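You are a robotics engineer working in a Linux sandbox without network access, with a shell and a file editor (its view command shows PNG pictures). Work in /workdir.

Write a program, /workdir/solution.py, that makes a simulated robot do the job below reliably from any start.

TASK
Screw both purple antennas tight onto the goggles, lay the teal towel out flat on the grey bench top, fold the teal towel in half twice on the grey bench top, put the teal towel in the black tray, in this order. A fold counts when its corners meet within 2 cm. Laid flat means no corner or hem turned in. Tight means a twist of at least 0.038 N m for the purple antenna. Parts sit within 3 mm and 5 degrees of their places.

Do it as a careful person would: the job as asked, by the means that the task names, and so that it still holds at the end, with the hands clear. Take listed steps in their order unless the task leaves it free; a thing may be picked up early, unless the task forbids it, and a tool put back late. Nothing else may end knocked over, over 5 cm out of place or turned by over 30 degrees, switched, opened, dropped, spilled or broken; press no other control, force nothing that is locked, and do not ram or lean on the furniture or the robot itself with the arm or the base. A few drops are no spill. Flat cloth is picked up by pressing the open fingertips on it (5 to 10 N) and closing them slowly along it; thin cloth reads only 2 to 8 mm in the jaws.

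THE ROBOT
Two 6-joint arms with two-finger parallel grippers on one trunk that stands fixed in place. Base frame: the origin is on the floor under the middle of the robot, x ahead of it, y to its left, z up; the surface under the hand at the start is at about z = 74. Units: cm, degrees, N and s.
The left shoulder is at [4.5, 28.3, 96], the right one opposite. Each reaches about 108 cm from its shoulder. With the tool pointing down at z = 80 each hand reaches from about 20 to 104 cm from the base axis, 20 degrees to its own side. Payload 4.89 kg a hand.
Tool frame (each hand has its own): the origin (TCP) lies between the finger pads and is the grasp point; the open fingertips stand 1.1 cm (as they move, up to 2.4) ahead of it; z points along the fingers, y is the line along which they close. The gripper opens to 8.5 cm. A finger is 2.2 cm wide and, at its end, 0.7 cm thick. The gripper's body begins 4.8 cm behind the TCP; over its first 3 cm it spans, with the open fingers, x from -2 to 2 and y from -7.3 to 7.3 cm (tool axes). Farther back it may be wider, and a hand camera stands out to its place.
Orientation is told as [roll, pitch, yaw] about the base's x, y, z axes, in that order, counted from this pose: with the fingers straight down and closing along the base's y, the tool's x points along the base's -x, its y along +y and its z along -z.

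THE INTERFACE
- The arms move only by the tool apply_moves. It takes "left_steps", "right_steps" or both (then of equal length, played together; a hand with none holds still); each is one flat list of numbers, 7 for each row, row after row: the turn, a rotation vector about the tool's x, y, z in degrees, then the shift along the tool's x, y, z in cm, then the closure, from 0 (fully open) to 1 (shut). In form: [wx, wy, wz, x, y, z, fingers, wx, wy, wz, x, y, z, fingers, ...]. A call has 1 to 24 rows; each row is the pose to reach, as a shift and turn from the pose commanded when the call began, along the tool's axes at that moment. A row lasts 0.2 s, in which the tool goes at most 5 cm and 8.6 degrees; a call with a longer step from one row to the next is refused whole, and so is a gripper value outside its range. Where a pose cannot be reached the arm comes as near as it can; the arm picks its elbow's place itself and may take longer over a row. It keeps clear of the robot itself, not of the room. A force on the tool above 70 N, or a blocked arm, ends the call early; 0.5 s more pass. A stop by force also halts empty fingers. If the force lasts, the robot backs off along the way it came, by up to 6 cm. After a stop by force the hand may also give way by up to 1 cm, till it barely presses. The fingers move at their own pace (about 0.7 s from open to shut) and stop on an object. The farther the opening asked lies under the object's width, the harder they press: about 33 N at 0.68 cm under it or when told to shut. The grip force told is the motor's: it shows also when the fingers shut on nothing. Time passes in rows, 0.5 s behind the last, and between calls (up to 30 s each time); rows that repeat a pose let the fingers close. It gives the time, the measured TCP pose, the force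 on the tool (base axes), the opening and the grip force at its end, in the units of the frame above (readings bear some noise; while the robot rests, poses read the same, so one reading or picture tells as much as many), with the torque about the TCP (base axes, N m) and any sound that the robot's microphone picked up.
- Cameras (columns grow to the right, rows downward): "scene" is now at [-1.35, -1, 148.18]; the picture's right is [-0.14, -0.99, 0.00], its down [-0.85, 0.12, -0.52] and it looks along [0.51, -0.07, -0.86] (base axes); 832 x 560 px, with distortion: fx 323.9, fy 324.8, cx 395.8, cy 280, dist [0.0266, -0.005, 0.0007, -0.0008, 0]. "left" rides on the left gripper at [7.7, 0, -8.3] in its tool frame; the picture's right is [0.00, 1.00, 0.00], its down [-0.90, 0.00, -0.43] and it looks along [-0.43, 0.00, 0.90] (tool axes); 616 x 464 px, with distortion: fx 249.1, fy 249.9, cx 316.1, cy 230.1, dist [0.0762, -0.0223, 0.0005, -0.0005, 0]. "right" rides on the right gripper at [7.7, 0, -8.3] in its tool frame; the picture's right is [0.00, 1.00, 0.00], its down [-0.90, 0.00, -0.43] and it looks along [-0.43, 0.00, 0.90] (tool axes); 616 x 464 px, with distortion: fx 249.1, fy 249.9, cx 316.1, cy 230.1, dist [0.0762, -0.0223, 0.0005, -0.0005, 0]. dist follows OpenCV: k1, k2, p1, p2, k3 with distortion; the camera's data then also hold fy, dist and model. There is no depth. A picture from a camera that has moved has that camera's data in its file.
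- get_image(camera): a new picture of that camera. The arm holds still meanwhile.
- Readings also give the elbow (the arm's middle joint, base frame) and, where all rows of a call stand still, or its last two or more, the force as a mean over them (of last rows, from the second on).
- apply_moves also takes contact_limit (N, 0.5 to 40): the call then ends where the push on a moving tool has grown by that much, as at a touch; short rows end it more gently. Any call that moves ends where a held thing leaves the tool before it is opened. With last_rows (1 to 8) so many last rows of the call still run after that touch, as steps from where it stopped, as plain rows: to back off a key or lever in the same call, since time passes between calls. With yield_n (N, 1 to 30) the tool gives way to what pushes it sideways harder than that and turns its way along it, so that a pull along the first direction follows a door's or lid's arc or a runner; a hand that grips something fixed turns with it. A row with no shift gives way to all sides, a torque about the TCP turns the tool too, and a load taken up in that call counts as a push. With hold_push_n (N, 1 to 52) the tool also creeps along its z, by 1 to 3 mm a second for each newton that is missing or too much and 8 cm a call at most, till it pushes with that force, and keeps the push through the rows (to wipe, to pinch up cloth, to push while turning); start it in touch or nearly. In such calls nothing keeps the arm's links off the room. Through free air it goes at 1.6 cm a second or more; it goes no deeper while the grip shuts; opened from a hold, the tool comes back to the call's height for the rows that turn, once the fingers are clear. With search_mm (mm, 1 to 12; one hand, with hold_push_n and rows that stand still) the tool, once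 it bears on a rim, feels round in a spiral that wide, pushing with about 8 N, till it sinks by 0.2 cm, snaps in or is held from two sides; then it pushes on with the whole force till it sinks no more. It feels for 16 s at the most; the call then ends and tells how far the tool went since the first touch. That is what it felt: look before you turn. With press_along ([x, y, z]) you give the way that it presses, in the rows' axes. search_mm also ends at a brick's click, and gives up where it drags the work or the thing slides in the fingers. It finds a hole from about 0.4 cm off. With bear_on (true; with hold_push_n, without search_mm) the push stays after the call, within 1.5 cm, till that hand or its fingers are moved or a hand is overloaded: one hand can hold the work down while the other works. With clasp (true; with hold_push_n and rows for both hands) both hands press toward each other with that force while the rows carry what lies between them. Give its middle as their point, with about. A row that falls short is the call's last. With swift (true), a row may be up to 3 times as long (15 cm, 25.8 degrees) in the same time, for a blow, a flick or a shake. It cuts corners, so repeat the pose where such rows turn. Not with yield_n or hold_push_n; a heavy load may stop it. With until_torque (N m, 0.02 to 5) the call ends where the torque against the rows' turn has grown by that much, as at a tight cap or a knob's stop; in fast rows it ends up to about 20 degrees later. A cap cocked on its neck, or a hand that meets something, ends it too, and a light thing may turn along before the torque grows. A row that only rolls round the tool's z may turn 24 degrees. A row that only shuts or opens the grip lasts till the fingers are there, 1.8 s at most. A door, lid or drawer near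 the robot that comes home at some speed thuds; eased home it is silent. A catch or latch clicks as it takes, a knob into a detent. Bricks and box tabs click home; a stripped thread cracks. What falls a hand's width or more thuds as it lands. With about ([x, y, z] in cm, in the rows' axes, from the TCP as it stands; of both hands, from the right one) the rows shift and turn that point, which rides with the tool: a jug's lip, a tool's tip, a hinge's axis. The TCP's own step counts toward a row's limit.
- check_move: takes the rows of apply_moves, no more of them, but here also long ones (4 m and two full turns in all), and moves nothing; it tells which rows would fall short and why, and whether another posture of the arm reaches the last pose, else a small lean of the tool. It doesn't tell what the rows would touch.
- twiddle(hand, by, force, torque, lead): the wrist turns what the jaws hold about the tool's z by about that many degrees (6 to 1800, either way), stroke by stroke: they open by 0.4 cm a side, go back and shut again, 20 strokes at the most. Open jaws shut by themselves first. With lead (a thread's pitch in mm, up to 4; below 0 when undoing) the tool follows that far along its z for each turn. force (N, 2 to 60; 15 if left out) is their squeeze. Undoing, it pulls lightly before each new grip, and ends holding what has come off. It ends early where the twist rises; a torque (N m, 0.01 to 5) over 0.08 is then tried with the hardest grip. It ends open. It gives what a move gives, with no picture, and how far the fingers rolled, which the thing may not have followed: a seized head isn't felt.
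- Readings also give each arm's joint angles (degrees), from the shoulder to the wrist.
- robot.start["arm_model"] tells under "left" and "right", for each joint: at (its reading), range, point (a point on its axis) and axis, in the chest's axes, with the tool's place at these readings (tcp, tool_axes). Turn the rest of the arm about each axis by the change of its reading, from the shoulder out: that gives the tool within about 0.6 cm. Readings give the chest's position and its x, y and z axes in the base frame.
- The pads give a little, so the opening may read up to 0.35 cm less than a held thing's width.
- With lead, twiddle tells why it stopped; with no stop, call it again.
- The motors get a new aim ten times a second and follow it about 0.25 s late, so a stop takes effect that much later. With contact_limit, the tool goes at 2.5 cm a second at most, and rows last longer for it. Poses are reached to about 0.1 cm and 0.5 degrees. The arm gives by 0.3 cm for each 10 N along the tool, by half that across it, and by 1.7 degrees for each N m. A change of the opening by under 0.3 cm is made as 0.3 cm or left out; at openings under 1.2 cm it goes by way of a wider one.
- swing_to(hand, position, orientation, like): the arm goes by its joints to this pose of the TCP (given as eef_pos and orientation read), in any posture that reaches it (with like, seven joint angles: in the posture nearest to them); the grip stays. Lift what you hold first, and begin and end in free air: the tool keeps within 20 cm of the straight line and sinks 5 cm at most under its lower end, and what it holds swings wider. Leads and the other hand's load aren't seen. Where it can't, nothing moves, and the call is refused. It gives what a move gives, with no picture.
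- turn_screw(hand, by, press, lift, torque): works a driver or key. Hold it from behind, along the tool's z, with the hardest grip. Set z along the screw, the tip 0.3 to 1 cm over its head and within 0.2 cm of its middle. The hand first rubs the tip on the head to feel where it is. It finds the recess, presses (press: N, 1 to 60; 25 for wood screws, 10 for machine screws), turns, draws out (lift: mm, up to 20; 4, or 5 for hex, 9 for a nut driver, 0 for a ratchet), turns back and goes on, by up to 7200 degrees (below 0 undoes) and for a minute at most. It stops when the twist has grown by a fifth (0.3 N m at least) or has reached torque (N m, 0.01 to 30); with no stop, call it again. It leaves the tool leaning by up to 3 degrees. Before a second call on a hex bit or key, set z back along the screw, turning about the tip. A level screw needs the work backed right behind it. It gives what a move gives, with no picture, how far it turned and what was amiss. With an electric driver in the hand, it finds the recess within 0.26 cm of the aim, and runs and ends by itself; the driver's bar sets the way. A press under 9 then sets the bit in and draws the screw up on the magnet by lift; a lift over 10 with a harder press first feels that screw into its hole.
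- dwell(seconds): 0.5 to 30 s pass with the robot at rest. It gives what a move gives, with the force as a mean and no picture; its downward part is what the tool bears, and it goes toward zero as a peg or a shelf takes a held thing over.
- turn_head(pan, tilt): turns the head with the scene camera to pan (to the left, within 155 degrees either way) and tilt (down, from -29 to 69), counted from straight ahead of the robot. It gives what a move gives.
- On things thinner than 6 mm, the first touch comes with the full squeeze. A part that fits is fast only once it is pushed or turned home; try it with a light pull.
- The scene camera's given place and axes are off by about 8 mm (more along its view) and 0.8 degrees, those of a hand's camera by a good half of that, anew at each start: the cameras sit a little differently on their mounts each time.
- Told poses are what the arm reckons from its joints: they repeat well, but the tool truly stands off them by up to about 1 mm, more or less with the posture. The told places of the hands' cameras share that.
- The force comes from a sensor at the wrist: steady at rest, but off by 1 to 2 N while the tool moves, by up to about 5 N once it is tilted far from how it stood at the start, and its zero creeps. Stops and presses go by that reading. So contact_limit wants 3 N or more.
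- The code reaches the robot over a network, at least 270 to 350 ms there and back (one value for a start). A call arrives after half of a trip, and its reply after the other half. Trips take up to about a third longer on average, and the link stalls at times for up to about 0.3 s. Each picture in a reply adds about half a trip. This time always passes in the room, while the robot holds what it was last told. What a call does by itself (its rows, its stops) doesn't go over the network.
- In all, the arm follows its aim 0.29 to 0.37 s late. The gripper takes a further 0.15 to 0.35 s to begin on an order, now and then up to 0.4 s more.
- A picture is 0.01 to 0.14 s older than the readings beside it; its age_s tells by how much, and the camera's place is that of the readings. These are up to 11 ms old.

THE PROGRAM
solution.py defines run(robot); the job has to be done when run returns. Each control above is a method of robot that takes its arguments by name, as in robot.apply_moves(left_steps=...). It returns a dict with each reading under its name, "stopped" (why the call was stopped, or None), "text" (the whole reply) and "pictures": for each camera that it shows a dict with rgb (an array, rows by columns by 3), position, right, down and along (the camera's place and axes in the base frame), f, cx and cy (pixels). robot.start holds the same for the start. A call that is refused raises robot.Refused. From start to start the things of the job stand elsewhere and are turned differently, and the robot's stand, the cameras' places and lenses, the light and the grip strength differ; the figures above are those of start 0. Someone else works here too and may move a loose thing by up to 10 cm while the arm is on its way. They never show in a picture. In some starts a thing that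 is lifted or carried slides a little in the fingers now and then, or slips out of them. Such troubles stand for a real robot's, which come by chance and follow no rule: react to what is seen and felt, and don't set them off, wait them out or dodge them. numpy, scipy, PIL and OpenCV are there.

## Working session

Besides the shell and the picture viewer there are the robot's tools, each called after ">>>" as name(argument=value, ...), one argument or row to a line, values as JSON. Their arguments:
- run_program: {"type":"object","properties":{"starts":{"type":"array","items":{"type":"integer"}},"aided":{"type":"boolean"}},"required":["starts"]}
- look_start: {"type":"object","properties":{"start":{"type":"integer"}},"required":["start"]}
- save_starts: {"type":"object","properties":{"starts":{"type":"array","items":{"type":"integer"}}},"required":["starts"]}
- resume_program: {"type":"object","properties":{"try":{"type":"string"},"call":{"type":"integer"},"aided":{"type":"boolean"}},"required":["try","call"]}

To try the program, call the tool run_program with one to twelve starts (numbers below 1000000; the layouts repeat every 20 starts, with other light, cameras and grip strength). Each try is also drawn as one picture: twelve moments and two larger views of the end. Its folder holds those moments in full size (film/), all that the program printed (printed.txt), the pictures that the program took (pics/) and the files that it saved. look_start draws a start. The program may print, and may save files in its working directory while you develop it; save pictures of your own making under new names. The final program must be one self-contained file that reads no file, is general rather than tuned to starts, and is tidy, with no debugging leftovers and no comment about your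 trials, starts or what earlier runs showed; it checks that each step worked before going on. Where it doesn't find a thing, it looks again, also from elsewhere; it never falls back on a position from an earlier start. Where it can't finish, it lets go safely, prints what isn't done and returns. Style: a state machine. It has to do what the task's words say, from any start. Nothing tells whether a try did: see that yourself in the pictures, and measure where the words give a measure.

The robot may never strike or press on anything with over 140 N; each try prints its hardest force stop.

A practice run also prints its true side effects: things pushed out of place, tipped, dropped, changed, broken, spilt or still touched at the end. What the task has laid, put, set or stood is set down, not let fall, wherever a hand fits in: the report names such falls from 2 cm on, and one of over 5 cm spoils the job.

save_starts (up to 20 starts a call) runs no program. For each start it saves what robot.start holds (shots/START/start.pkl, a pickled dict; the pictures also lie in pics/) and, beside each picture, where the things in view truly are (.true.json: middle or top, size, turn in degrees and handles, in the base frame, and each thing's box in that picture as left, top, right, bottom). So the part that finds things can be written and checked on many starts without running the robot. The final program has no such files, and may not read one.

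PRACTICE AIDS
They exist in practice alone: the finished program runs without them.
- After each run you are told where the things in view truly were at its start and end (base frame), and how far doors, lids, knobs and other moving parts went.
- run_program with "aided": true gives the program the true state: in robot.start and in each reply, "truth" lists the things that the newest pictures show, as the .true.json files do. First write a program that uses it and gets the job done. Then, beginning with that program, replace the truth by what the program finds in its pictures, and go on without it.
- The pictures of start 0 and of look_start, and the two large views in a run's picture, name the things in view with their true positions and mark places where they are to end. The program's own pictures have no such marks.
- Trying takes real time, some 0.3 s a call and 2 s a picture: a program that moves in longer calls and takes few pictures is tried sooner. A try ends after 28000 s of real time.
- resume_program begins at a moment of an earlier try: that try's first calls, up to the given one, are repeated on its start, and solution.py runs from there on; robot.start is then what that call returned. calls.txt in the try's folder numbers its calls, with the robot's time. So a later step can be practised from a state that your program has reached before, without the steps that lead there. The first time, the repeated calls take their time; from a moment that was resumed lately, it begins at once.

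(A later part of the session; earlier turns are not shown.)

>>> run_program(
  starts=[4,5,8,11,14,15,18,16,2,1,12,19],
  aided=true,
)

```text
start 4: the program ran to its end; ended at 111 s after 56 calls; force stops 0; side effects: goggle antenna1 is still touched; picture: runs/064_start4/film.png
truly, at the start (base frame, cm): video goggles middle [49.9, -23.1, 76.6], turned -72.0 degrees; purple antenna middle [71.1, -24.3, 74.8], turned -41.0 degrees; purple antenna middle [69.8, -29.9, 74.8], turned -108.0 degrees; teal towel middle [56.0, -4.2, 76.3], its own corners [[54.9, -2.5, 74.3], [50.1, -14.2, 74.3], [65.8, 0.5, 74.3], [46.8, 5.4, 74.3]], 26% lying open; grey bench top top [69.9, 16.0, 74.0], turned -90.0 degrees; black tray top [53.9, -51.8, 74.4], turned -90.0 degrees; black tray middle [53.9, -51.8, 75.7], turned -90.0 degrees; antenna holder middle [63.9, -29.0, 74.9], turned -90.0 degrees
truly, at the end (base frame, cm): video goggles middle [49.9, -23.1, 76.6], turned -72.0 degrees; purple antenna middle [71.1, -24.3, 74.8], turned -41.0 degrees; purple antenna middle [45.0, -18.7, 82.3], turned 96.0 degrees; teal towel middle [56.0, -4.2, 76.3], its own corners [[54.9, -2.5, 74.3], [50.1, -14.2, 74.3], [65.8, 0.5, 74.3], [46.8, 5.4, 74.3]], 26% lying open; grey bench top top [69.9, 16.0, 74.0], turned -90.0 degrees; black tray top [53.9, -51.8, 74.4], turned -90.0 degrees; antenna holder middle [63.9, -29.0, 74.9], turned -90.0 degrees; black tray middle [53.9, -51.8, 75.7], turned -90.0 degrees; folded orange t-shirt middle [54.4, 78.2, 77.1], turned -89.0 degrees; folded orange t-shirt middle [55.2, 78.7, 75.0], turned -91.0 degrees
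EXC operands could not be broadcast together with shapes (2,) (3,)

start 5: the program ran to its end; ended at 106 s after 57 calls; force stops 0; side effects: goggle antenna1 is still touched; picture: runs/064_start5/film.png
truly, at the start (base frame, cm): video goggles middle [35.6, -13.6, 76.6], turned 94.0 degrees; purple antenna middle [55.2, -10.1, 74.8], turned 104.0 degrees; purple antenna middle [58.2, -19.3, 74.8], turned -164.0 degrees; teal towel middle [47.8, 11.7, 76.6], its own corners [[46.9, 13.9, 74.3], [39.9, 3.5, 74.6], [53.8, 2.7, 75.3], [40.9, 23.2, 74.3]], 24% lying open; grey bench top top [54.9, 26.0, 74.0], turned -90.0 degrees; black tray top [38.9, -41.8, 74.4], turned -90.0 degrees; antenna holder middle [48.9, -19.0, 74.9], turned -90.0 degrees; black tray middle [38.9, -41.8, 75.7], turned -90.0 degrees
truly, at the end (base frame, cm): video goggles middle [35.6, -13.6, 76.6], turned 94.0 degrees; purple antenna middle [55.2, -10.1, 74.8], turned 104.0 degrees; purple antenna middle [39.4, -18.8, 82.1], turned 90.0 degrees; teal towel middle [47.8, 11.7, 76.6], its own corners [[46.9, 13.9, 74.3], [39.9, 3.5, 74.6], [53.8, 2.7, 75.3], [40.9, 23.2, 74.3]], 24% lying open; grey bench top top [54.9, 26.0, 74.0], turned -90.0 degrees; black tray top [38.9, -41.8, 74.4], turned -90.0 degrees; antenna holder middle [48.9, -19.0, 74.9], turned -90.0 degrees; black tray middle [38.9, -41.8, 75.7], turned -90.0 degrees
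EXC operands could not be broadcast together with shapes (2,) (3,)

start 8: the program ran to its end; ended at 167 s after 83 calls; force stops 0; side effects: goggle antenna0 is still touched; picture: runs/064_start8/film.png
truly, at the start (base frame, cm): video goggles middle [43.9, -14.4, 76.6], turned 91.0 degrees; purple antenna middle [68.0, -19.1, 74.8], turned -11.0 degrees; purple antenna middle [59.5, -23.6, 75.4], turned 4.0 degrees; teal towel middle [51.7, 3.7, 76.6], its own corners [[50.4, 6.2, 74.3], [44.9, -5.7, 74.4], [57.4, -6.0, 78.8], [44.0, 16.4, 74.3]], 24% lying open; grey bench top top [64.9, 26.0, 74.0], turned -90.0 degrees; black tray top [48.9, -41.8, 74.4], turned -90.0 degrees; black tray middle [48.9, -41.8, 75.7], turned -90.0 degrees; antenna holder middle [60.7, -17.4, 74.9], turned -88.0 degrees
truly, at the end (base frame, cm): video goggles middle [43.9, -14.4, 76.6], turned 91.0 degrees; purple antenna middle [47.5, -20.0, 82.3], turned 77.0 degrees; purple antenna middle [59.5, -23.6, 75.4], turned 4.0 degrees; teal towel middle [51.7, 3.7, 76.6], its own corners [[50.4, 6.2, 74.3], [44.9, -5.7, 74.4], [57.4, -6.0, 78.8], [44.0, 16.4, 74.3]], 24% lying open; grey bench top top [64.9, 26.0, 74.0], turned -90.0 degrees; black tray top [48.9, -41.8, 74.4], turned -90.0 degrees; antenna holder middle [60.7, -17.4, 74.9], turned -88.0 degrees; black tray middle [48.9, -41.8, 75.7], turned -90.0 degrees
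setback: the antenna is not in the fingers
EXC operands could not be broadcast together with shapes (2,) (3,)

start 11: the program ran to its end; ended at 114 s after 58 calls; force stops 0; side effects: goggle antenna0 is still touched; picture: runs/064_start11/film.png
truly, at the start (base frame, cm): video goggles middle [46.4, -28.5, 76.6], turned -39.0 degrees; purple antenna middle [67.4, -41.8, 74.8], turned 39.0 degrees; purple antenna middle [60.3, -33.3, 74.8], turned 178.0 degrees; teal towel middle [56.3, -2.4, 76.4], its own corners [[55.4, 1.5, 74.3], [49.9, -11.6, 74.5], [63.7, -10.6, 77.6], [49.2, 11.2, 74.3]], 25% lying open; grey bench top top [69.9, 11.0, 74.0], turned -90.0 degrees; black tray top [53.9, -56.8, 74.4], turned -90.0 degrees; antenna holder middle [63.9, -34.0, 74.9], turned -90.0 degrees; black tray middle [53.9, -56.8, 75.7], turned -90.0 degrees
truly, at the end (base frame, cm): video goggles middle [46.4, -28.5, 76.6], turned -39.0 degrees; purple antenna middle [39.9, -27.6, 82.2], turned 80.0 degrees; purple antenna middle [60.3, -33.3, 74.8], turned 178.0 degrees; teal towel middle [56.3, -2.4, 76.4], its own corners [[55.4, 1.5, 74.3], [49.9, -11.6, 74.5], [63.7, -10.6, 77.6], [49.2, 11.2, 74.3]], 25% lying open; grey bench top top [69.9, 11.0, 74.0], turned -90.0 degrees; antenna holder middle [63.9, -34.0, 74.9], turned -90.0 degrees; black tray middle [53.9, -56.8, 75.7], turned -90.0 degrees; folded orange t-shirt middle [54.4, 73.2, 77.1], turned -89.0 degrees; folded orange t-shirt middle [55.2, 73.7, 75.0], turned -91.0 degrees
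EXC operands could not be broadcast together with shapes (2,) (3,)

start 14: the program ran to its end; ended at 114 s after 58 calls; force stops 0; side effects: goggle antenna0 is still touched; picture: runs/064_start14/film.png
truly, at the start (base frame, cm): video goggles middle [49.6, -26.7, 76.6], turned 130.0 degrees; purple antenna middle [78.3, -28.1, 74.8], turned -80.0 degrees; purple antenna middle [61.1, -37.1, 74.8], turned 40.0 degrees; teal towel middle [68.0, -9.2, 76.5], its own corners [[66.9, -6.7, 74.3], [59.9, -17.9, 74.6], [77.8, -15.8, 74.9], [61.5, 3.0, 74.3]], 26% lying open; grey bench top top [74.9, 11.0, 74.0], turned -90.0 degrees; black tray top [58.9, -56.8, 74.4], turned -90.0 degrees; antenna holder middle [68.9, -34.0, 74.9], turned -90.0 degrees; black tray middle [58.9, -56.8, 75.7], turned -90.0 degrees
truly, at the end (base frame, cm): video goggles middle [49.6, -26.7, 76.6], turned 130.0 degrees; purple antenna middle [55.6, -28.9, 82.2], turned 83.0 degrees; purple antenna middle [61.1, -37.1, 74.8], turned 40.0 degrees; teal towel middle [68.0, -9.2, 76.5], its own corners [[66.9, -6.7, 74.3], [59.9, -17.9, 74.6], [77.8, -15.8, 74.9], [61.5, 3.0, 74.3]], 26% lying open; grey bench top top [74.9, 11.0, 74.0], turned -90.0 degrees; black tray top [58.9, -56.8, 74.4], turned -90.0 degrees; antenna holder middle [68.9, -34.0, 74.9], turned -90.0 degrees; black tray middle [58.9, -56.8, 75.7], turned -90.0 degrees; folded orange t-shirt middle [59.4, 73.2, 77.1], turned -89.0 degrees; folded orange t-shirt middle [60.2, 73.7, 75.0], turned -91.0 degrees
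EXC operands could not be broadcast together with shapes (2,) (3,)

start 15: the program ran to its end; ended at 117 s after 58 calls; force stops 0; side effects: goggle antenna0 is still touched; picture: runs/064_start15/film.png
truly, at the start (base frame, cm): video goggles middle [31.9, -14.1, 76.6], turned 59.0 degrees; purple antenna middle [37.7, -31.7, 74.8], turned -1.0 degrees; purple antenna middle [30.6, -32.5, 74.8], turned 91.0 degrees; teal towel middle [50.1, 7.8, 76.4], its own corners [[48.9, 10.1, 74.3], [41.2, -0.4, 74.9], [56.9, -1.1, 77.0], [43.2, 17.7, 74.3]], 25% lying open; grey bench top top [54.9, 21.0, 74.0], turned -90.0 degrees; black tray top [38.9, -46.8, 74.4], turned -90.0 degrees; antenna holder middle [48.9, -24.0, 74.9], turned -90.0 degrees; black tray middle [38.9, -46.8, 75.7], turned -90.0 degrees
truly, at the end (base frame, cm): video goggles middle [31.9, -14.1, 76.6], turned 59.0 degrees; purple antenna middle [31.9, -20.5, 82.2], turned 50.0 degrees; purple antenna middle [30.6, -32.5, 74.8], turned 91.0 degrees; teal towel middle [50.1, 7.8, 76.4], its own corners [[48.9, 10.1, 74.3], [41.2, -0.4, 74.9], [56.9, -1.1, 77.0], [43.2, 17.7, 74.3]], 25% lying open; grey bench top top [54.9, 21.0, 74.0], turned -90.0 degrees; antenna holder middle [48.9, -24.0, 74.9], turned -90.0 degrees; black tray middle [38.9, -46.8, 75.7], turned -90.0 degrees; folded orange t-shirt middle [40.2, 83.7, 75.0], turned -91.0 degrees
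EXC operands could not be broadcast together with shapes (2,) (3,)

start 18: the program ran to its end; ended at 115 s after 61 calls; force stops 0; side effects: goggle antenna1 is still touched; picture: runs/064_start18/film.png
truly, at the start (base frame, cm): video goggles middle [53.7, -29.3, 76.6], turned -86.0 degrees; purple antenna middle [69.8, -25.4, 74.8], turned -149.0 degrees; purple antenna middle [70.2, -30.8, 74.8], turned -133.0 degrees; teal towel middle [63.6, -0.2, 76.5], its own corners [[63.4, 2.5, 74.3], [54.5, -7.7, 74.7], [71.4, -0.4, 76.1], [60.7, 15.6, 74.3]], 25% lying open; grey bench top top [69.9, 11.0, 74.0], turned -90.0 degrees; black tray top [53.9, -56.8, 74.4], turned -90.0 degrees; black tray middle [53.9, -56.8, 75.7], turned -90.0 degrees; antenna holder middle [63.9, -34.0, 74.9], turned -90.0 degrees
truly, at the end (base frame, cm): video goggles middle [53.7, -29.3, 76.6], turned -86.0 degrees; purple antenna middle [69.8, -25.4, 74.8], turned -149.0 degrees; purple antenna middle [49.9, -24.2, 82.1], turned 97.0 degrees; teal towel middle [63.6, -0.2, 76.5], its own corners [[63.4, 2.5, 74.3], [54.5, -7.7, 74.7], [71.4, -0.4, 76.1], [60.7, 15.6, 74.3]], 25% lying open; grey bench top top [69.9, 11.0, 74.0], turned -90.0 degrees; black tray top [53.9, -56.8, 74.4], turned -90.0 degrees; antenna holder middle [63.9, -34.0, 74.9], turned -90.0 degrees; black tray middle [53.9, -56.8, 75.7], turned -90.0 degrees; folded orange t-shirt middle [54.4, 73.2, 77.1], turned -89.0 degrees; folded orange t-shirt middle [55.2, 73.7, 75.0], turned -91.0 degrees
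EXC operands could not be broadcast together with shapes (2,) (3,)

start 16: the program ran to its end; ended at 119 s after 62 calls; force stops 0; side effects: goggle antenna0 is still touched; picture: runs/064_start16/film.png
truly, at the start (base frame, cm): video goggles middle [39.0, -25.7, 76.6], turned 105.0 degrees; purple antenna middle [56.0, -24.4, 74.8], turned -120.0 degrees; purple antenna middle [48.7, -41.6, 74.8], turned 94.0 degrees; teal towel middle [45.8, -9.3, 76.7], its own corners [[45.2, -7.4, 74.3], [36.9, -17.2, 74.8], [54.7, -9.9, 76.0], [40.6, 4.2, 74.3]], 23% lying open; grey bench top top [59.9, 11.0, 74.0], turned -90.0 degrees; black tray top [43.9, -56.8, 74.4], turned -90.0 degrees; black tray middle [43.9, -56.8, 75.7], turned -90.0 degrees; antenna holder middle [53.9, -34.0, 74.9], turned -90.0 degrees
truly, at the end (base frame, cm): video goggles middle [39.0, -25.7, 76.6], turned 105.0 degrees; purple antenna middle [43.5, -30.1, 82.2], turned 73.0 degrees; purple antenna middle [48.7, -41.6, 74.8], turned 94.0 degrees; teal towel middle [45.8, -9.3, 76.7], its own corners [[45.2, -7.4, 74.3], [36.9, -17.2, 74.8], [54.7, -9.9, 76.0], [40.6, 4.2, 74.3]], 23% lying open; grey bench top top [59.9, 11.0, 74.0], turned -90.0 degrees; black tray top [43.9, -56.8, 74.4], turned -90.0 degrees; antenna holder middle [53.9, -34.0, 74.9], turned -90.0 degrees; black tray middle [43.9, -56.8, 75.7], turned -90.0 degrees; folded orange t-shirt middle [44.3, 73.2, 77.1], turned -89.0 degrees; folded orange t-shirt middle [45.2, 73.7, 75.0], turned -91.0 degrees
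EXC operands could not be broadcast together with shapes (2,) (3,)

start 2: the program ran to its end; ended at 161 s after 88 calls; force stops 0; side effects: goggle antenna0 is still touched; picture: runs/064_start2/film.png
truly, at the start (base frame, cm): video goggles middle [49.7, -9.7, 76.6], turned -178.0 degrees; purple antenna middle [64.6, -17.9, 74.8], turned 125.0 degrees; purple antenna middle [64.9, -11.2, 75.5], turned -130.0 degrees; teal towel middle [53.7, 11.9, 76.6], its own corners [[51.4, 15.5, 74.3], [46.9, 2.2, 74.9], [61.7, 16.2, 74.9], [45.5, 23.1, 74.3]], 24% lying open; grey bench top top [69.9, 31.0, 74.0], turned -90.0 degrees; black tray top [53.9, -36.8, 74.4], turned -90.0 degrees; black tray middle [53.9, -36.8, 75.7], turned -90.0 degrees; antenna holder middle [62.3, -10.2, 74.9], turned -90.0 degrees
truly, at the end (base frame, cm): video goggles middle [49.7, -9.7, 76.6], turned -178.0 degrees; purple antenna middle [55.1, -6.2, 82.2], turned -94.0 degrees; purple antenna middle [64.9, -11.2, 75.5], turned -130.0 degrees; teal towel middle [53.7, 11.9, 76.6], its own corners [[51.4, 15.5, 74.3], [46.9, 2.2, 74.9], [61.7, 16.2, 74.9], [45.5, 23.1, 74.3]], 24% lying open; grey bench top top [69.9, 31.0, 74.0], turned -90.0 degrees; black tray top [53.9, -36.8, 74.4], turned -90.0 degrees; antenna holder middle [62.3, -10.2, 74.9], turned -90.0 degrees; black tray middle [53.9, -36.8, 75.7], turned -90.0 degrees
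setback: a move was stopped: stopped in row 5 (right hand): the held 
EXC operands could not be broadcast together with shapes (2,) (3,)

start 1: the program ran to its end; ended at 120 s after 62 calls; force stops 0; side effects: goggle antenna0 is still touched; picture: runs/064_start1/film.png
truly, at the start (base frame, cm): video goggles middle [41.7, -35.2, 76.6], turned 88.0 degrees; purple antenna middle [50.4, -43.4, 74.8], turned 168.0 degrees; purple antenna middle [33.3, -27.5, 74.8], turned -95.0 degrees; teal towel middle [51.1, -10.5, 76.5], its own corners [[49.5, -8.0, 74.3], [43.7, -19.6, 74.9], [57.8, -6.9, 74.3], [43.0, 0.7, 74.3]], 24% lying open; grey bench top top [59.9, 11.0, 74.0], turned -90.0 degrees; black tray top [43.9, -56.8, 74.4], turned -90.0 degrees; antenna holder middle [53.9, -34.0, 74.9], turned -90.0 degrees; black tray middle [43.9, -56.8, 75.7], turned -90.0 degrees
truly, at the end (base frame, cm): video goggles middle [41.7, -35.2, 76.6], turned 88.0 degrees; purple antenna middle [45.0, -41.0, 82.2], turned 72.0 degrees; purple antenna middle [33.3, -27.5, 74.8], turned -95.0 degrees; teal towel middle [51.1, -10.5, 76.5], its own corners [[49.5, -8.0, 74.3], [43.7, -19.6, 74.9], [57.8, -6.9, 74.3], [43.0, 0.7, 74.3]], 24% lying open; grey bench top top [59.9, 11.0, 74.0], turned -90.0 degrees; black tray top [43.9, -56.8, 74.4], turned -90.0 degrees; antenna holder middle [53.9, -34.0, 74.9], turned -90.0 degrees; black tray middle [43.9, -56.8, 75.7], turned -90.0 degrees; folded orange t-shirt middle [44.3, 73.2, 77.1], turned -89.0 degrees; folded orange t-shirt middle [45.2, 73.7, 75.0], turned -91.0 degrees
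EXC operands could not be broadcast together with shapes (2,) (3,)

start 12: the program ran to its end; ended at 111 s after 59 calls; force stops 0; side effects: goggle antenna0 is still touched; picture: runs/064_start12/film.png
truly, at the start (base frame, cm): video goggles middle [30.9, -9.5, 76.6], turned 79.0 degrees; purple antenna middle [51.4, -3.9, 74.8], turned 28.0 degrees; purple antenna middle [52.3, -22.7, 74.8], turned -109.0 degrees; teal towel middle [51.4, 15.7, 76.4], its own corners [[50.3, 19.3, 74.3], [42.4, 7.8, 74.6], [59.1, 18.6, 75.6], [47.8, 30.5, 74.3]], 26% lying open; grey bench top top [54.9, 31.0, 74.0], turned -90.0 degrees; black tray top [38.9, -36.8, 74.4], turned -90.0 degrees; antenna holder middle [48.9, -14.0, 74.9], turned -90.0 degrees; black tray middle [38.9, -36.8, 75.7], turned -90.0 degrees
truly, at the end (base frame, cm): video goggles middle [30.9, -9.5, 76.6], turned 79.0 degrees; purple antenna middle [33.0, -15.4, 82.1], turned 82.0 degrees; teal towel middle [51.4, 15.7, 76.4], its own corners [[50.3, 19.3, 74.3], [42.4, 7.8, 74.6], [59.1, 18.6, 75.6], [47.8, 30.5, 74.3]], 26% lying open; grey bench top top [54.9, 31.0, 74.0], turned -90.0 degrees; black tray top [38.9, -36.8, 74.4], turned -90.0 degrees; antenna holder middle [48.9, -14.0, 74.9], turned -90.0 degrees; black tray middle [38.9, -36.8, 75.7], turned -90.0 degrees
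EXC operands could not be broadcast together with shapes (2,) (3,)

start 19: the program ran to its end; ended at 127 s after 64 calls; force stops 0; side effects: goggle antenna0 is still touched; picture: runs/064_start19/film.png
truly, at the start (base frame, cm): video goggles middle [55.5, -4.1, 76.6], turned 6.0 degrees; purple antenna middle [47.3, -15.0, 74.8], turned -129.0 degrees; purple antenna middle [76.9, -23.5, 74.8], turned -114.0 degrees; teal towel middle [61.7, 16.2, 76.4], its own corners [[60.7, 19.0, 74.3], [54.9, 6.8, 74.7], [67.4, 7.8, 78.3], [57.8, 31.1, 74.3]], 23% lying open; grey bench top top [74.9, 31.0, 74.0], turned -90.0 degrees; black tray top [58.9, -36.8, 74.4], turned -90.0 degrees; antenna holder middle [68.9, -14.0, 74.9], turned -90.0 degrees; black tray middle [58.9, -36.8, 75.7], turned -90.0 degrees
truly, at the end (base frame, cm): video goggles middle [55.5, -4.1, 76.6], turned 6.0 degrees; purple antenna middle [50.6, -8.2, 82.3], turned 85.0 degrees; teal towel middle [61.7, 16.2, 76.4], its own corners [[60.7, 19.0, 74.3], [54.9, 6.8, 74.7], [67.4, 7.8, 78.3], [57.8, 31.1, 74.3]], 23% lying open; grey bench top top [74.9, 31.0, 74.0], turned -90.0 degrees; black tray top [58.9, -36.8, 74.4], turned -90.0 degrees; antenna holder middle [68.9, -14.0, 74.9], turned -90.0 degrees; black tray middle [58.9, -36.8, 75.7], turned -90.0 degrees
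EXC operands could not be broadcast together with shapes (2,) (3,)
```

>>> resume_program(
  try="063_start13",
  call=104,
  aided=true,
)

```text
start 13: the program ran to its end; ended at 384 s after 76 calls; force stops 1, the hardest at 70 N; side effects: none; picture: runs/065_start13/film.png
truly, at the start (base frame, cm): video goggles middle [43.9, -18.8, 76.6], turned 122.0 degrees; purple antenna middle [66.5, -29.8, 74.8], turned 18.0 degrees; purple antenna middle [67.0, -21.3, 74.8], turned 93.0 degrees; teal towel middle [55.8, 8.0, 76.5], its own corners [[54.5, 11.2, 74.3], [48.4, -1.1, 74.6], [63.2, -0.5, 75.5], [49.0, 21.0, 74.3]], 25% lying open; grey bench top top [64.9, 21.0, 74.0], turned -90.0 degrees; black tray top [48.9, -46.8, 74.4], turned -90.0 degrees; antenna holder middle [58.9, -24.0, 74.9], turned -90.0 degrees; black tray middle [48.9, -46.8, 75.7], turned -90.0 degrees
truly, at the end (base frame, cm): video goggles middle [43.9, -18.8, 76.6], turned 122.0 degrees; purple antenna middle [66.5, -29.8, 74.8], turned 18.0 degrees; purple antenna middle [67.0, -21.3, 74.8], turned 93.0 degrees; teal towel middle [60.2, 29.8, 76.6], its own corners [[49.3, 27.1, 74.3], [53.2, 24.5, 74.3], [52.8, 30.8, 78.5], [58.7, 27.0, 76.9]], 21% lying open; grey bench top top [64.9, 21.0, 74.0], turned -90.0 degrees; black tray top [48.9, -46.8, 74.4], turned -90.0 degrees; black tray middle [48.9, -46.8, 75.7], turned -90.0 degrees; antenna holder middle [58.9, -24.0, 74.9], turned -90.0 degrees
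```

```bash
cd /workdir; ls -ld --time-style=full-iso runs/064_start4/pics/000_left.png runs/064_start4/log.txt runs/065*/log.txt; grep -v "^mount\|^LOOK\|press" runs/065*/log.txt | cut -c1-150; for d in runs/064*; do echo "== $d $(grep '^STATE' $d/log.txt | awk '{printf "%s%s ",substr($2,1,4),$4}')"; grep "^SETB\|TIGHT\|Error\|^SEAT" $d/log.txt | cut -c1-100; done
```

```text
-rw-r--r-- 1 agent agent   5526 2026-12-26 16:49:52.205611529 +0000 runs/064_start4/log.txt
-rw-r--r-- 1 agent agent 367292 1970-01-01 00:00:00.000000000 +0000 runs/064_start4/pics/000_left.png
-rw-r--r-- 1 agent agent   4726 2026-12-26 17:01:05.865639943 +0000 runs/065_start13/log.txt
CYCLE {'side': 'open', 'inset': 3.0, 'flap': 5.0}
BEFORE  u [-0.4  0.1  0.2  0.1] v [-0.1  0.2 -0.6  0.5] z [0.4 1.  1.6 2.2] max 1.1 w 8.53 [44.8 30.7]
GRIP    u [ 1.8 -0.6 -0.4 -0.8] v [-0.3  0.2 -0.3  0.3] z [0.3 4.1 6.  6.5] max 2.7 w 1.36 [44.9 28.4]
HANG    u [ 3.8 -1.2 -1.2 -1.6] v [ 6.8 -2.4 -2.4 -2.1] z [ 5.4 30.4 32.3 32.6] max 10.6 w 1.36 [47.9  3.8]
LAID    u [-7.1  2.5  2.5  2. ] v [ 6.2 -2.2 -2.2 -1.9] z [0.2 3.  4.9 5.2] max 12.5 w 1.36 [47.6 19.3]
OPEN    u [-9.4  2.6  3.6  3.1] v [ 6.  -2.1 -2.5 -1.5] z [0.2 0.3 0.6 1.5] max 15.3 w 6.03 [47.8 21.6]
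AFTER   u [-9.3  2.5  3.7  3.2] v [ 6.  -2.1 -2.5 -1.5] z [0.2 0.3 0.6 1.5] max 15.3 w 6.03 [47.8 21.5]
CYCLE {'side': 'open', 'inset': 7.0, 'flap': 5.0}
BEFORE  u [-8.2  2.1  3.2  2.9] v [ 7.8 -2.5 -3.2 -2.1] z [0.2 0.3 0.6 1.5] max 15.3 w 8.53 [47.8 21.5]
GRIP    u [-7.7  2.8  3.2  1.7] v [ 7.3 -3.1 -1.9 -2.3] z [0.3 0.9 1.9 6.4] max 14.2 w 1.20 [48.3 21. ]
HANG    u [-0.4  1.3  1.4 -2.3] v [ 6.1 -8.1  1.9  0.1] z [ 0.3  0.7 33.1 34.8] max 14.2 w 0.80 [46.1  2.6]
LAID    u [-11.3  -9.5  11.6   9.2] v [ 7.1 -6.7  0.1 -0.5] z [0.2 0.8 2.5 4.8] max 23.4 w 0.80 [46.  13.4]
OPEN    u [-12.  -10.3  11.7  10.6] v [ 7.8 -6.1 -1.  -0.7] z [0.2 0.8 0.3 0.9] max 24.7 w 5.84 [45.4 14.2]
AFTER   u [-12.  -10.3  11.7  10.6] v [ 7.8 -6.1 -1.  -0.7] z [0.2 0.8 0.3 0.9] max 24.7 w 5.84 [45.4 14.2]
CYCLE {'side': 'crease', 'inset': 7.0, 'flap': 4.5}
BEFORE  u [ -9.1 -12.   11.   10.1] v [ 6.4 -7.3  0.4  0.5] z [0.2 0.8 0.3 0.9] max 24.7 w 8.53 [45.4 14.2]
GRIP    u [ -8.9 -11.7  10.9   9.6] v [ 6.7 -7.   0.2  0.1] z [0.3 0.5 0.3 0.9] max 24.7 w 1.16 [45.5 14.2]
STOP the arm fell short t: 327.2 | left_eef_pos: [41.93, 49.99, 103.91] | left_orientation: [-0.3, 0.0, 0.5] | left_ft_force: [0.5, -0.1, -0.3] | left
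SETBACK a move was stopped: the arm fell short
CYCLE {'side': 'open', 'inset': 3.0, 'flap': 6.5}
BEFORE  u [-5.9  2.3 -0.   3.7] v [ 1.8 -3.6  2.8 -1. ] z [3.4 1.9 0.3 0.3] max 9.9 w 8.53 [52.8 25.5]
GRIP    u [-4.7 -0.7  1.1  4.3] v [ 2.4 -4.   2.5 -0.8] z [4.7 5.5 0.3 0.3] max 9.5 w 1.40 [53.7 25.8]
STOP the arm fell short t: 366.7 | left_eef_pos: [41.96, 50.03, 103.96] | left_orientation: [-0.3, 0.0, 0.5] | left_ft_force: [0.5, -0.4, -0.2] | left
SETBACK a move was stopped: the arm fell short
== runs/064_start1 prep1 choo30 exam30 fetc37 exam64 stan69 exam96 seat101 
ValueError: operands could not be broadcast together with shapes (2,) (3,) 
== runs/064_start11 prep1 choo22 exam22 fetc29 exam55 stan60 exam88 seat94 
ValueError: operands could not be broadcast together with shapes (2,) (3,) 
== runs/064_start12 prep1 choo18 exam18 fetc24 exam53 stan58 exam83 seat89 
ValueError: operands could not be broadcast together with shapes (2,) (3,) 
== runs/064_start14 prep1 choo27 exam27 fetc34 exam60 stan66 exam88 seat94 
ValueError: operands could not be broadcast together with shapes (2,) (3,) 
== runs/064_start15 prep1 choo20 exam20 fetc27 exam57 stan62 exam89 seat94 
ValueError: operands could not be broadcast together with shapes (2,) (3,) 
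== runs/064_start16 prep1 choo30 exam30 fetc37 exam65 stan70 exam95 seat101 
ValueError: operands could not be broadcast together with shapes (2,) (3,) 
== runs/064_start18 prep1 choo22 exam22 fetc29 exam56 stan62 exam88 seat93 
ValueError: operands could not be broadcast together with shapes (2,) (3,) 
== runs/064_start19 prep1 choo31 exam31 fetc38 exam62 stan68 exam96 seat102 
ValueError: operands could not be broadcast together with shapes (2,) (3,) 
== runs/064_start2 prep1 choo30 exam30 fetc36 exam58 stan64 exam88 seat94 reco110 surv116 choo131 exam131 seat138 
SETBACK a move was stopped: stopped in row 5 (right hand): the held thing left the tool; the command
ValueError: operands could not be broadcast together with shapes (2,) (3,) 
== runs/064_start4 prep1 choo23 exam23 fetc30 exam54 stan60 exam84 seat89 
ValueError: operands could not be broadcast together with shapes (2,) (3,) 
== runs/064_start5 prep1 choo20 exam20 fetc27 exam48 stan54 exam81 seat87 
ValueError: operands could not be broadcast together with shapes (2,) (3,) 
== runs/064_start8 prep1 choo31 exam31 fetc38 reco47 surv53 choo70 exam70 fetc77 exam109 stan114 exam143 seat148 
SETBACK the antenna is not in the fingers t 47.2 [41.97, 49.94, 104.01] [0.0, 0.0, 0.0] F [0.3, 0.2,
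ValueError: operands could not be broadcast together with shapes (2,) (3,) 
```

```bash
cd /workdir; ls; ls src dev; wc -l src/*; cat src/a_head.py src/b_view.py
```

```text
__pycache__
dev
pics
runs
shots
solution.py
src
start0
v
dev:
base0.py
before_scene.py
build.sh
col.py
crop.py
e1.py
e10.py
e11.py
e12.py
e13.py
e14.py
e15.py
e16.py
e17.py
e18.py
e19.py
e2.py
e20.py
e21.py
e22.py
e23.py
e24.py
e25.py
e26.py
e27.py
e28.py
e29.py
e3.py
e30.py
e31.py
e32.py
e33.py
e34.py
e35.py
e36.py
e37.py
e38.py
e39.py
e4.py
e40.py
e41.py
e42.py
e43.py
e44.py
e45.py
e46.py
e47.py
e5.py
e6.py
e7.py
e8.py
e9.py
f2.py
f3.py
f4.py
f5.py
f_antenna_055.py
fix.py
g_towel_029.py
g_towel_032.py
g_towel_043.py
g_towel_045.py
g_towel_047.py
g_towel_052.py
g_towel_055.py
g_towel_056.py
g_towel_057.py
g_towel_old.py
h_main_057.py
last.sh
lg.sh
load.py
lookpics.py
looks.py
mont.py
nth.py
pick.py
r.sh
sg.py
t1.py
t10.py
t11.py
t12.py
t2.py
t3.py
t4.py
t5.py
t6.py
t7.py
t8.py
t9.py
t_mount.py
t_mount2.py
util.py

src:
a_head.py
b_view.py
c_arms.py
d_cloth.py
e_site.py
f_antenna.py
g_towel.py
h_main.py
   92 src/a_head.py
  159 src/b_view.py
  176 src/c_arms.py
  170 src/d_cloth.py
  168 src/e_site.py
  292 src/f_antenna.py
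  455 src/g_towel.py
  198 src/h_main.py
 1710 total
"""Screw two antennas onto video goggles, then spread, fold and stow a towel.

Lengths are in cm, angles in degrees, forces in N; places are in the base frame.
"""
import itertools

import cv2
import numpy as np
from scipy import ndimage, optimize, spatial
from scipy.spatial.transform import Rotation

LEFT, RIGHT = "left", "right"
HANDS = (LEFT, RIGHT)
SIDE = {LEFT: 1.0, RIGHT: -1.0}
UP = np.array([0.0, 0.0, 1.0])
FINGERS_DOWN = np.diag([-1.0, 1.0, -1.0])

# The gripper.
JAW_MAX = 8.5
PAD_HALF_WIDTH = 1.1
TIP_OPEN, TIP_SHUT = 1.1, 2.4
CLEAR_ROWS = 268  # Above this row of a hand's picture the fingers hide nothing.

# The arm: from the TCP to the wrist, the wrist's two offsets, and the two long links nearly stretched.
HAND_LENGTH, WRIST_BACK, WRIST_OFFSET, ARM_SPAN = 24.2, 10.0, 13.4, 80.0
ARM_NEAR = 30.5  # Low over the bench the wrist comes no nearer to the arm's root.

# The things of the job.
BENCH_ABOUT = 74.0
TOWEL_LONG, TOWEL_SHORT, CLOTH = 43.8, 29.4, 0.3
TRAY_LONG, TRAY_SHORT, TRAY_HEIGHT = 28.5, 21.5, 3.5
GOGGLES_LONG, GOGGLES_SHORT, GOGGLES_TOP = 17.2, 11.9, 4.2
STUD_GAP, STUD_FORWARD, STUD_TOP = 11.0, 3.4, 5.2
CAP_WIDTH, CAP_TO_NUT, CAP_OVER_FOOT, ANTENNA_LENGTH = 1.66, 2.85, 3.6, 4.6
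LYING_SLOPE, SEATED_FOOT, THREAD_LEAD_MM, TIGHT_TWIST = 3.0, 4.6, 0.7, 0.055


class Setback(Exception):
    """A step did not work; the state machine decides how to go on."""


# ---------------------------------------------------------------- geometry

def wrap(angle, period=360.0):
    return (angle + period / 2) % period - period / 2


def norm(v):
    return float(np.linalg.norm(v))


def unit(v):
    return np.asarray(v, float) / max(norm(v), 1e-9)


def azimuth(v):
    return float(np.degrees(np.arctan2(v[1], v[0])))


def heading(angle):
    return np.array([np.cos(np.radians(angle)), np.sin(np.radians(angle))])


def at(xy, z):
    return np.array([xy[0], xy[1], z], float)


def raised(places, z):
    return np.concatenate([places, np.full(np.shape(places)[:-1] + (1,), z)], axis=-1)


def turn(axis, angle):
    return Rotation.from_rotvec(unit(axis) * angle, degrees=True).as_matrix()


def attitude(yaw=0.0, tilt=0.0, toward=0.0):
    """Tool axes: turned by yaw, the fingers tilted from straight down toward an azimuth."""
    return turn(at(heading(toward - 90.0), 0.0), tilt) @ turn(UP, yaw) @ FINGERS_DOWN


def split_attitude(axes):
    """The yaw and the tilt (a level rotation vector) that make up these tool axes."""
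    axis = np.cross(UP, -axes[:, 2])
    tilt = unit(axis) * np.degrees(np.arctan2(norm(axis), -axes[2, 2]))
    level = Rotation.from_rotvec(-tilt, degrees=True).as_matrix() @ axes @ FINGERS_DOWN
    return azimuth(level[:, 0]), tilt


def tip_length(opening):
    """How far the fingertips stand ahead of the TCP."""
    return TIP_SHUT - (TIP_SHUT - TIP_OPEN) * (opening / JAW_MAX) ** 2.2


# ---------------------------------------------------------------- pictures

# Each paint as a direction in the plane of (log R/G, log B/G), with the spread
# of that direction and the least strength that counts.
PAINTS = {
    "teal": (181.0, 13.0, 0.30),
    "purple": (61.0, 20.0, 0.40),
    "gold": (-77.0, 10.0, 0.38),
    "wood": (-57.0, 11.0, 0.24),
    "orange": (-40.0, 14.0, 0.50),
}


class View:
    """A picture with its camera; mount corrects the camera's told pose."""

    def __init__(self, picture, mount=None):
        self.rgb = picture["rgb"]
        self.lens = np.array([[picture["f"], 0, picture["cx"]],
                              [0, picture.get("fy", picture["f"]), picture["cy"]], [0, 0, 1.0]])
        self.dist = np.array(picture.get("dist", np.zeros(5)), float)
        told = np.column_stack([picture["right"], picture["down"], picture["along"]])
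        self.axes = Rotation.from_matrix(told).as_matrix()
        self.position = np.array(picture["position"], float)
        if mount is not None:
            self.position = self.position + self.axes @ mount[:3]
            self.axes = self.axes @ Rotation.from_rotvec(mount[3:], degrees=True).as_matrix()
        smooth = cv2.GaussianBlur(self.rgb.astype(np.float32), (0, 0), 0.8) + 6.0
        self.light = smooth.mean(axis=2)
        self.chroma = np.log(smooth[..., [0, 2]] / smooth[..., 1:2])
        grey = (np.linalg.norm(self.chroma, axis=2) < 0.25) & (self.light > 55) & (self.light < 235)
        self.grey = 120.0
        if grey.sum() > 2000:
            self.chroma -= np.median(self.chroma[grey], axis=0)
            self.grey = float(np.median(self.light[grey]))

    def pixels(self, in_camera):
        """Pixels of points given in the camera's own axes."""
        depth = np.maximum(in_camera[..., 2], 1e-3)
        x, y = in_camera[..., 0] / depth, in_camera[..., 1] / depth
        k1, k2, p1, p2, k3 = self.dist
        r2 = np.minimum(x * x + y * y, 3.5)
        gain = 1 + r2 * (k1 + r2 * (k2 + r2 * k3))
        u = x * gain + 2 * p1 * x * y + p2 * (r2 + 2 * x * x)
        v = y * gain + 2 * p2 * x * y + p1 * (r2 + 2 * y * y)
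        return np.stack([u, v], axis=-1) * np.diag(self.lens)[:2] + self.lens[:2, 2]

    def project(self, points):
        return self.pixels((np.asarray(points, float) - self.position) @ self.axes)

    def rays(self, pixels):
        flat = cv2.undistortPoints(np.array(pixels, float).reshape(-1, 1, 2), self.lens, self.dist)
        return np.column_stack([flat.reshape(-1, 2), np.ones(len(flat))]) @ self.axes.T

    def on_plane(self, pixels, z):
        """The places (x, y) at height z that these pixels show."""
        rays = self.rays(pixels)
        reach = (z - self.position[2]) / np.minimum(rays[:, 2:], -1e-3)
        return (self.position + rays * reach)[:, :2]

    def paint(self, name):
        direction, spread, least = PAINTS[name]
        a, b = self.chroma[..., 0], self.chroma[..., 1]
        off = np.abs(wrap(np.degrees(np.arctan2(b, a)) - direction))
        return (off < spread) & (np.hypot(a, b) > least) & (self.light > 0.2 * self.grey)

    def spots(self, name, least=3, last_row=CLEAR_ROWS):
        """The middle pixel of each patch of a paint."""
        mask = cv2.morphologyEx(self.paint(name).astype(np.uint8), cv2.MORPH_CLOSE, np.ones((3, 3), np.uint8))
        contours = cv2.findContours(mask, cv2.RETR_EXTERNAL, cv2.CHAIN_APPROX_SIMPLE)[0]
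        moments = [cv2.moments(cv2.convexHull(contour)) for contour in contours]
        middles = [np.array([m["m10"], m["m01"]]) / m["m00"] for m in moments if m["m00"] >= least]
        return [middle for middle in middles if middle[1] < last_row]

    def places(self, name, z):
        """Where the patches of a paint lie if they are at this height."""
        return [self.on_plane(spot, z)[0] for spot in self.spots(name)]

    def look_up(self, image, places, z):
        """The values of an image at places of this height; nan where those are out of sight."""
        pixels = self.project(raised(places, z))
        in_sight = np.all((pixels >= 0) & (pixels < (self.light.shape[1] - 1, CLEAR_ROWS)), axis=-1)
        return np.where(in_sight, sample(image.astype(np.float32), pixels), np.nan)

    def blackness(self):
        return np.clip((0.62 - self.light / self.grey) / 0.2, 0.0, 1.0) * (np.linalg.norm(self.chroma, axis=2) < 0.3)

    def clutter(self):
        """Where something other than the bare bench shows."""
        return (np.linalg.norm(self.chroma, axis=2) > 0.2) | (self.light < 0.45 * self.grey) | (self.light > 1.45 * self.grey)


def grid(middle, half, cell):
    ticks = np.arange(-half, half + cell / 2, cell)
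    return middle + np.stack(np.meshgrid(ticks, ticks, indexing="ij"), axis=-1)


def sightings(views, name):
    """The points at which the lines of sight to patches of a paint meet, one line from each of two views."""
    points = []
    for spots in itertools.product(*(view.spots(name, 25) for view in views)):
        across = [np.eye(3) - np.outer(*[unit(view.rays(spot)[0])] * 2) for view, spot in zip(views, spots)]
        point = np.linalg.solve(sum(across), sum(part @ view.position for part, view in zip(across, views)))
        if norm(across[0] @ (point - views[0].position)) < 0.6:
            points.append(point)
    return points


def sample(image, pixels):
    """Values of an image between its pixels."""
    return ndimage.map_coordinates(image, [pixels[..., 1], pixels[..., 0]], order=1, mode="nearest")


def pad_outline(opening):
    """Points on the rims of the two open pads, with the way out of the pad, in the tool frame."""
    points, outward = [], []
    for y in (-opening / 2, opening / 2):
        for x in np.linspace(-0.75, 0.75, 10):
            points.append((x, y, TIP_OPEN))
            outward.append((0, 0, 1))
        for z in np.linspace(TIP_OPEN - 3.3, TIP_OPEN - 0.5, 10):
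            points += [(-PAD_HALF_WIDTH, y, z), (PAD_HALF_WIDTH, y, z)]
            outward += [(-1, 0, 0), (1, 0, 0)]
    return np.array(points, float), np.array(outward, float)


def fit_mount(view, tcp, axes, opening):
    """The hand camera's mounting error (shift, turn) from where it sees the pads; also the fit's contrast."""
    points, outward = pad_outline(opening)
    rim = (points @ axes.T + tcp - view.position) @ view.axes
    beyond = rim + 0.01 * outward @ axes.T @ view.axes
    along = view.pixels(rim + 0.01 * np.cross(outward, (0, 1, 0)) @ axes.T @ view.axes) - view.pixels(rim)
    normal = np.stack([-along[:, 1], along[:, 0]], axis=1) / np.linalg.norm(along, axis=1, keepdims=True)
    normal *= np.sign(np.sum(normal * (view.pixels(beyond) - view.pixels(rim)), axis=1))[:, None]

    def contrast(pixels, image, step):
        inside, outside = sample(image, pixels - step * normal), sample(image, pixels + step * normal)
        return (outside - inside) / (outside + inside)

    steps = np.arange(-1.5, 1.51, 0.1)
    shifts = np.stack(np.meshgrid(steps[3:-3], steps[3:-3], steps, indexing="ij"), axis=-1).reshape(-1, 3)
    scores = np.minimum(contrast(view.pixels(rim - shifts[:, None]), view.light, 2.5), 0.3).mean(axis=1)
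    mount = np.concatenate([shifts[np.argmax(scores)], np.zeros(3)])

    def seen(m):
        return view.pixels((rim - m[:3]) @ Rotation.from_rotvec(m[3:], degrees=True).as_matrix())

    offsets = np.arange(-4.0, 4.01, 0.1)
    for _ in range(2):
        probes = seen(mount) + offsets[:, None, None] * normal
        slope = sample(view.light, probes + normal) - sample(view.light, probes - normal)
        edges = probes[np.argmax(slope, axis=0), np.arange(len(rim))]
        mount = optimize.least_squares(
            lambda m: np.concatenate([np.sum((seen(m) - edges) * normal, axis=1) / 0.3, m[3:] / (0.15, 0.15, 0.5)]),
            mount, loss="soft_l1").x
    misfit = np.abs(np.sum((seen(mount) - edges) * normal, axis=1))
    return mount, float(np.mean(misfit < 0.8))
```

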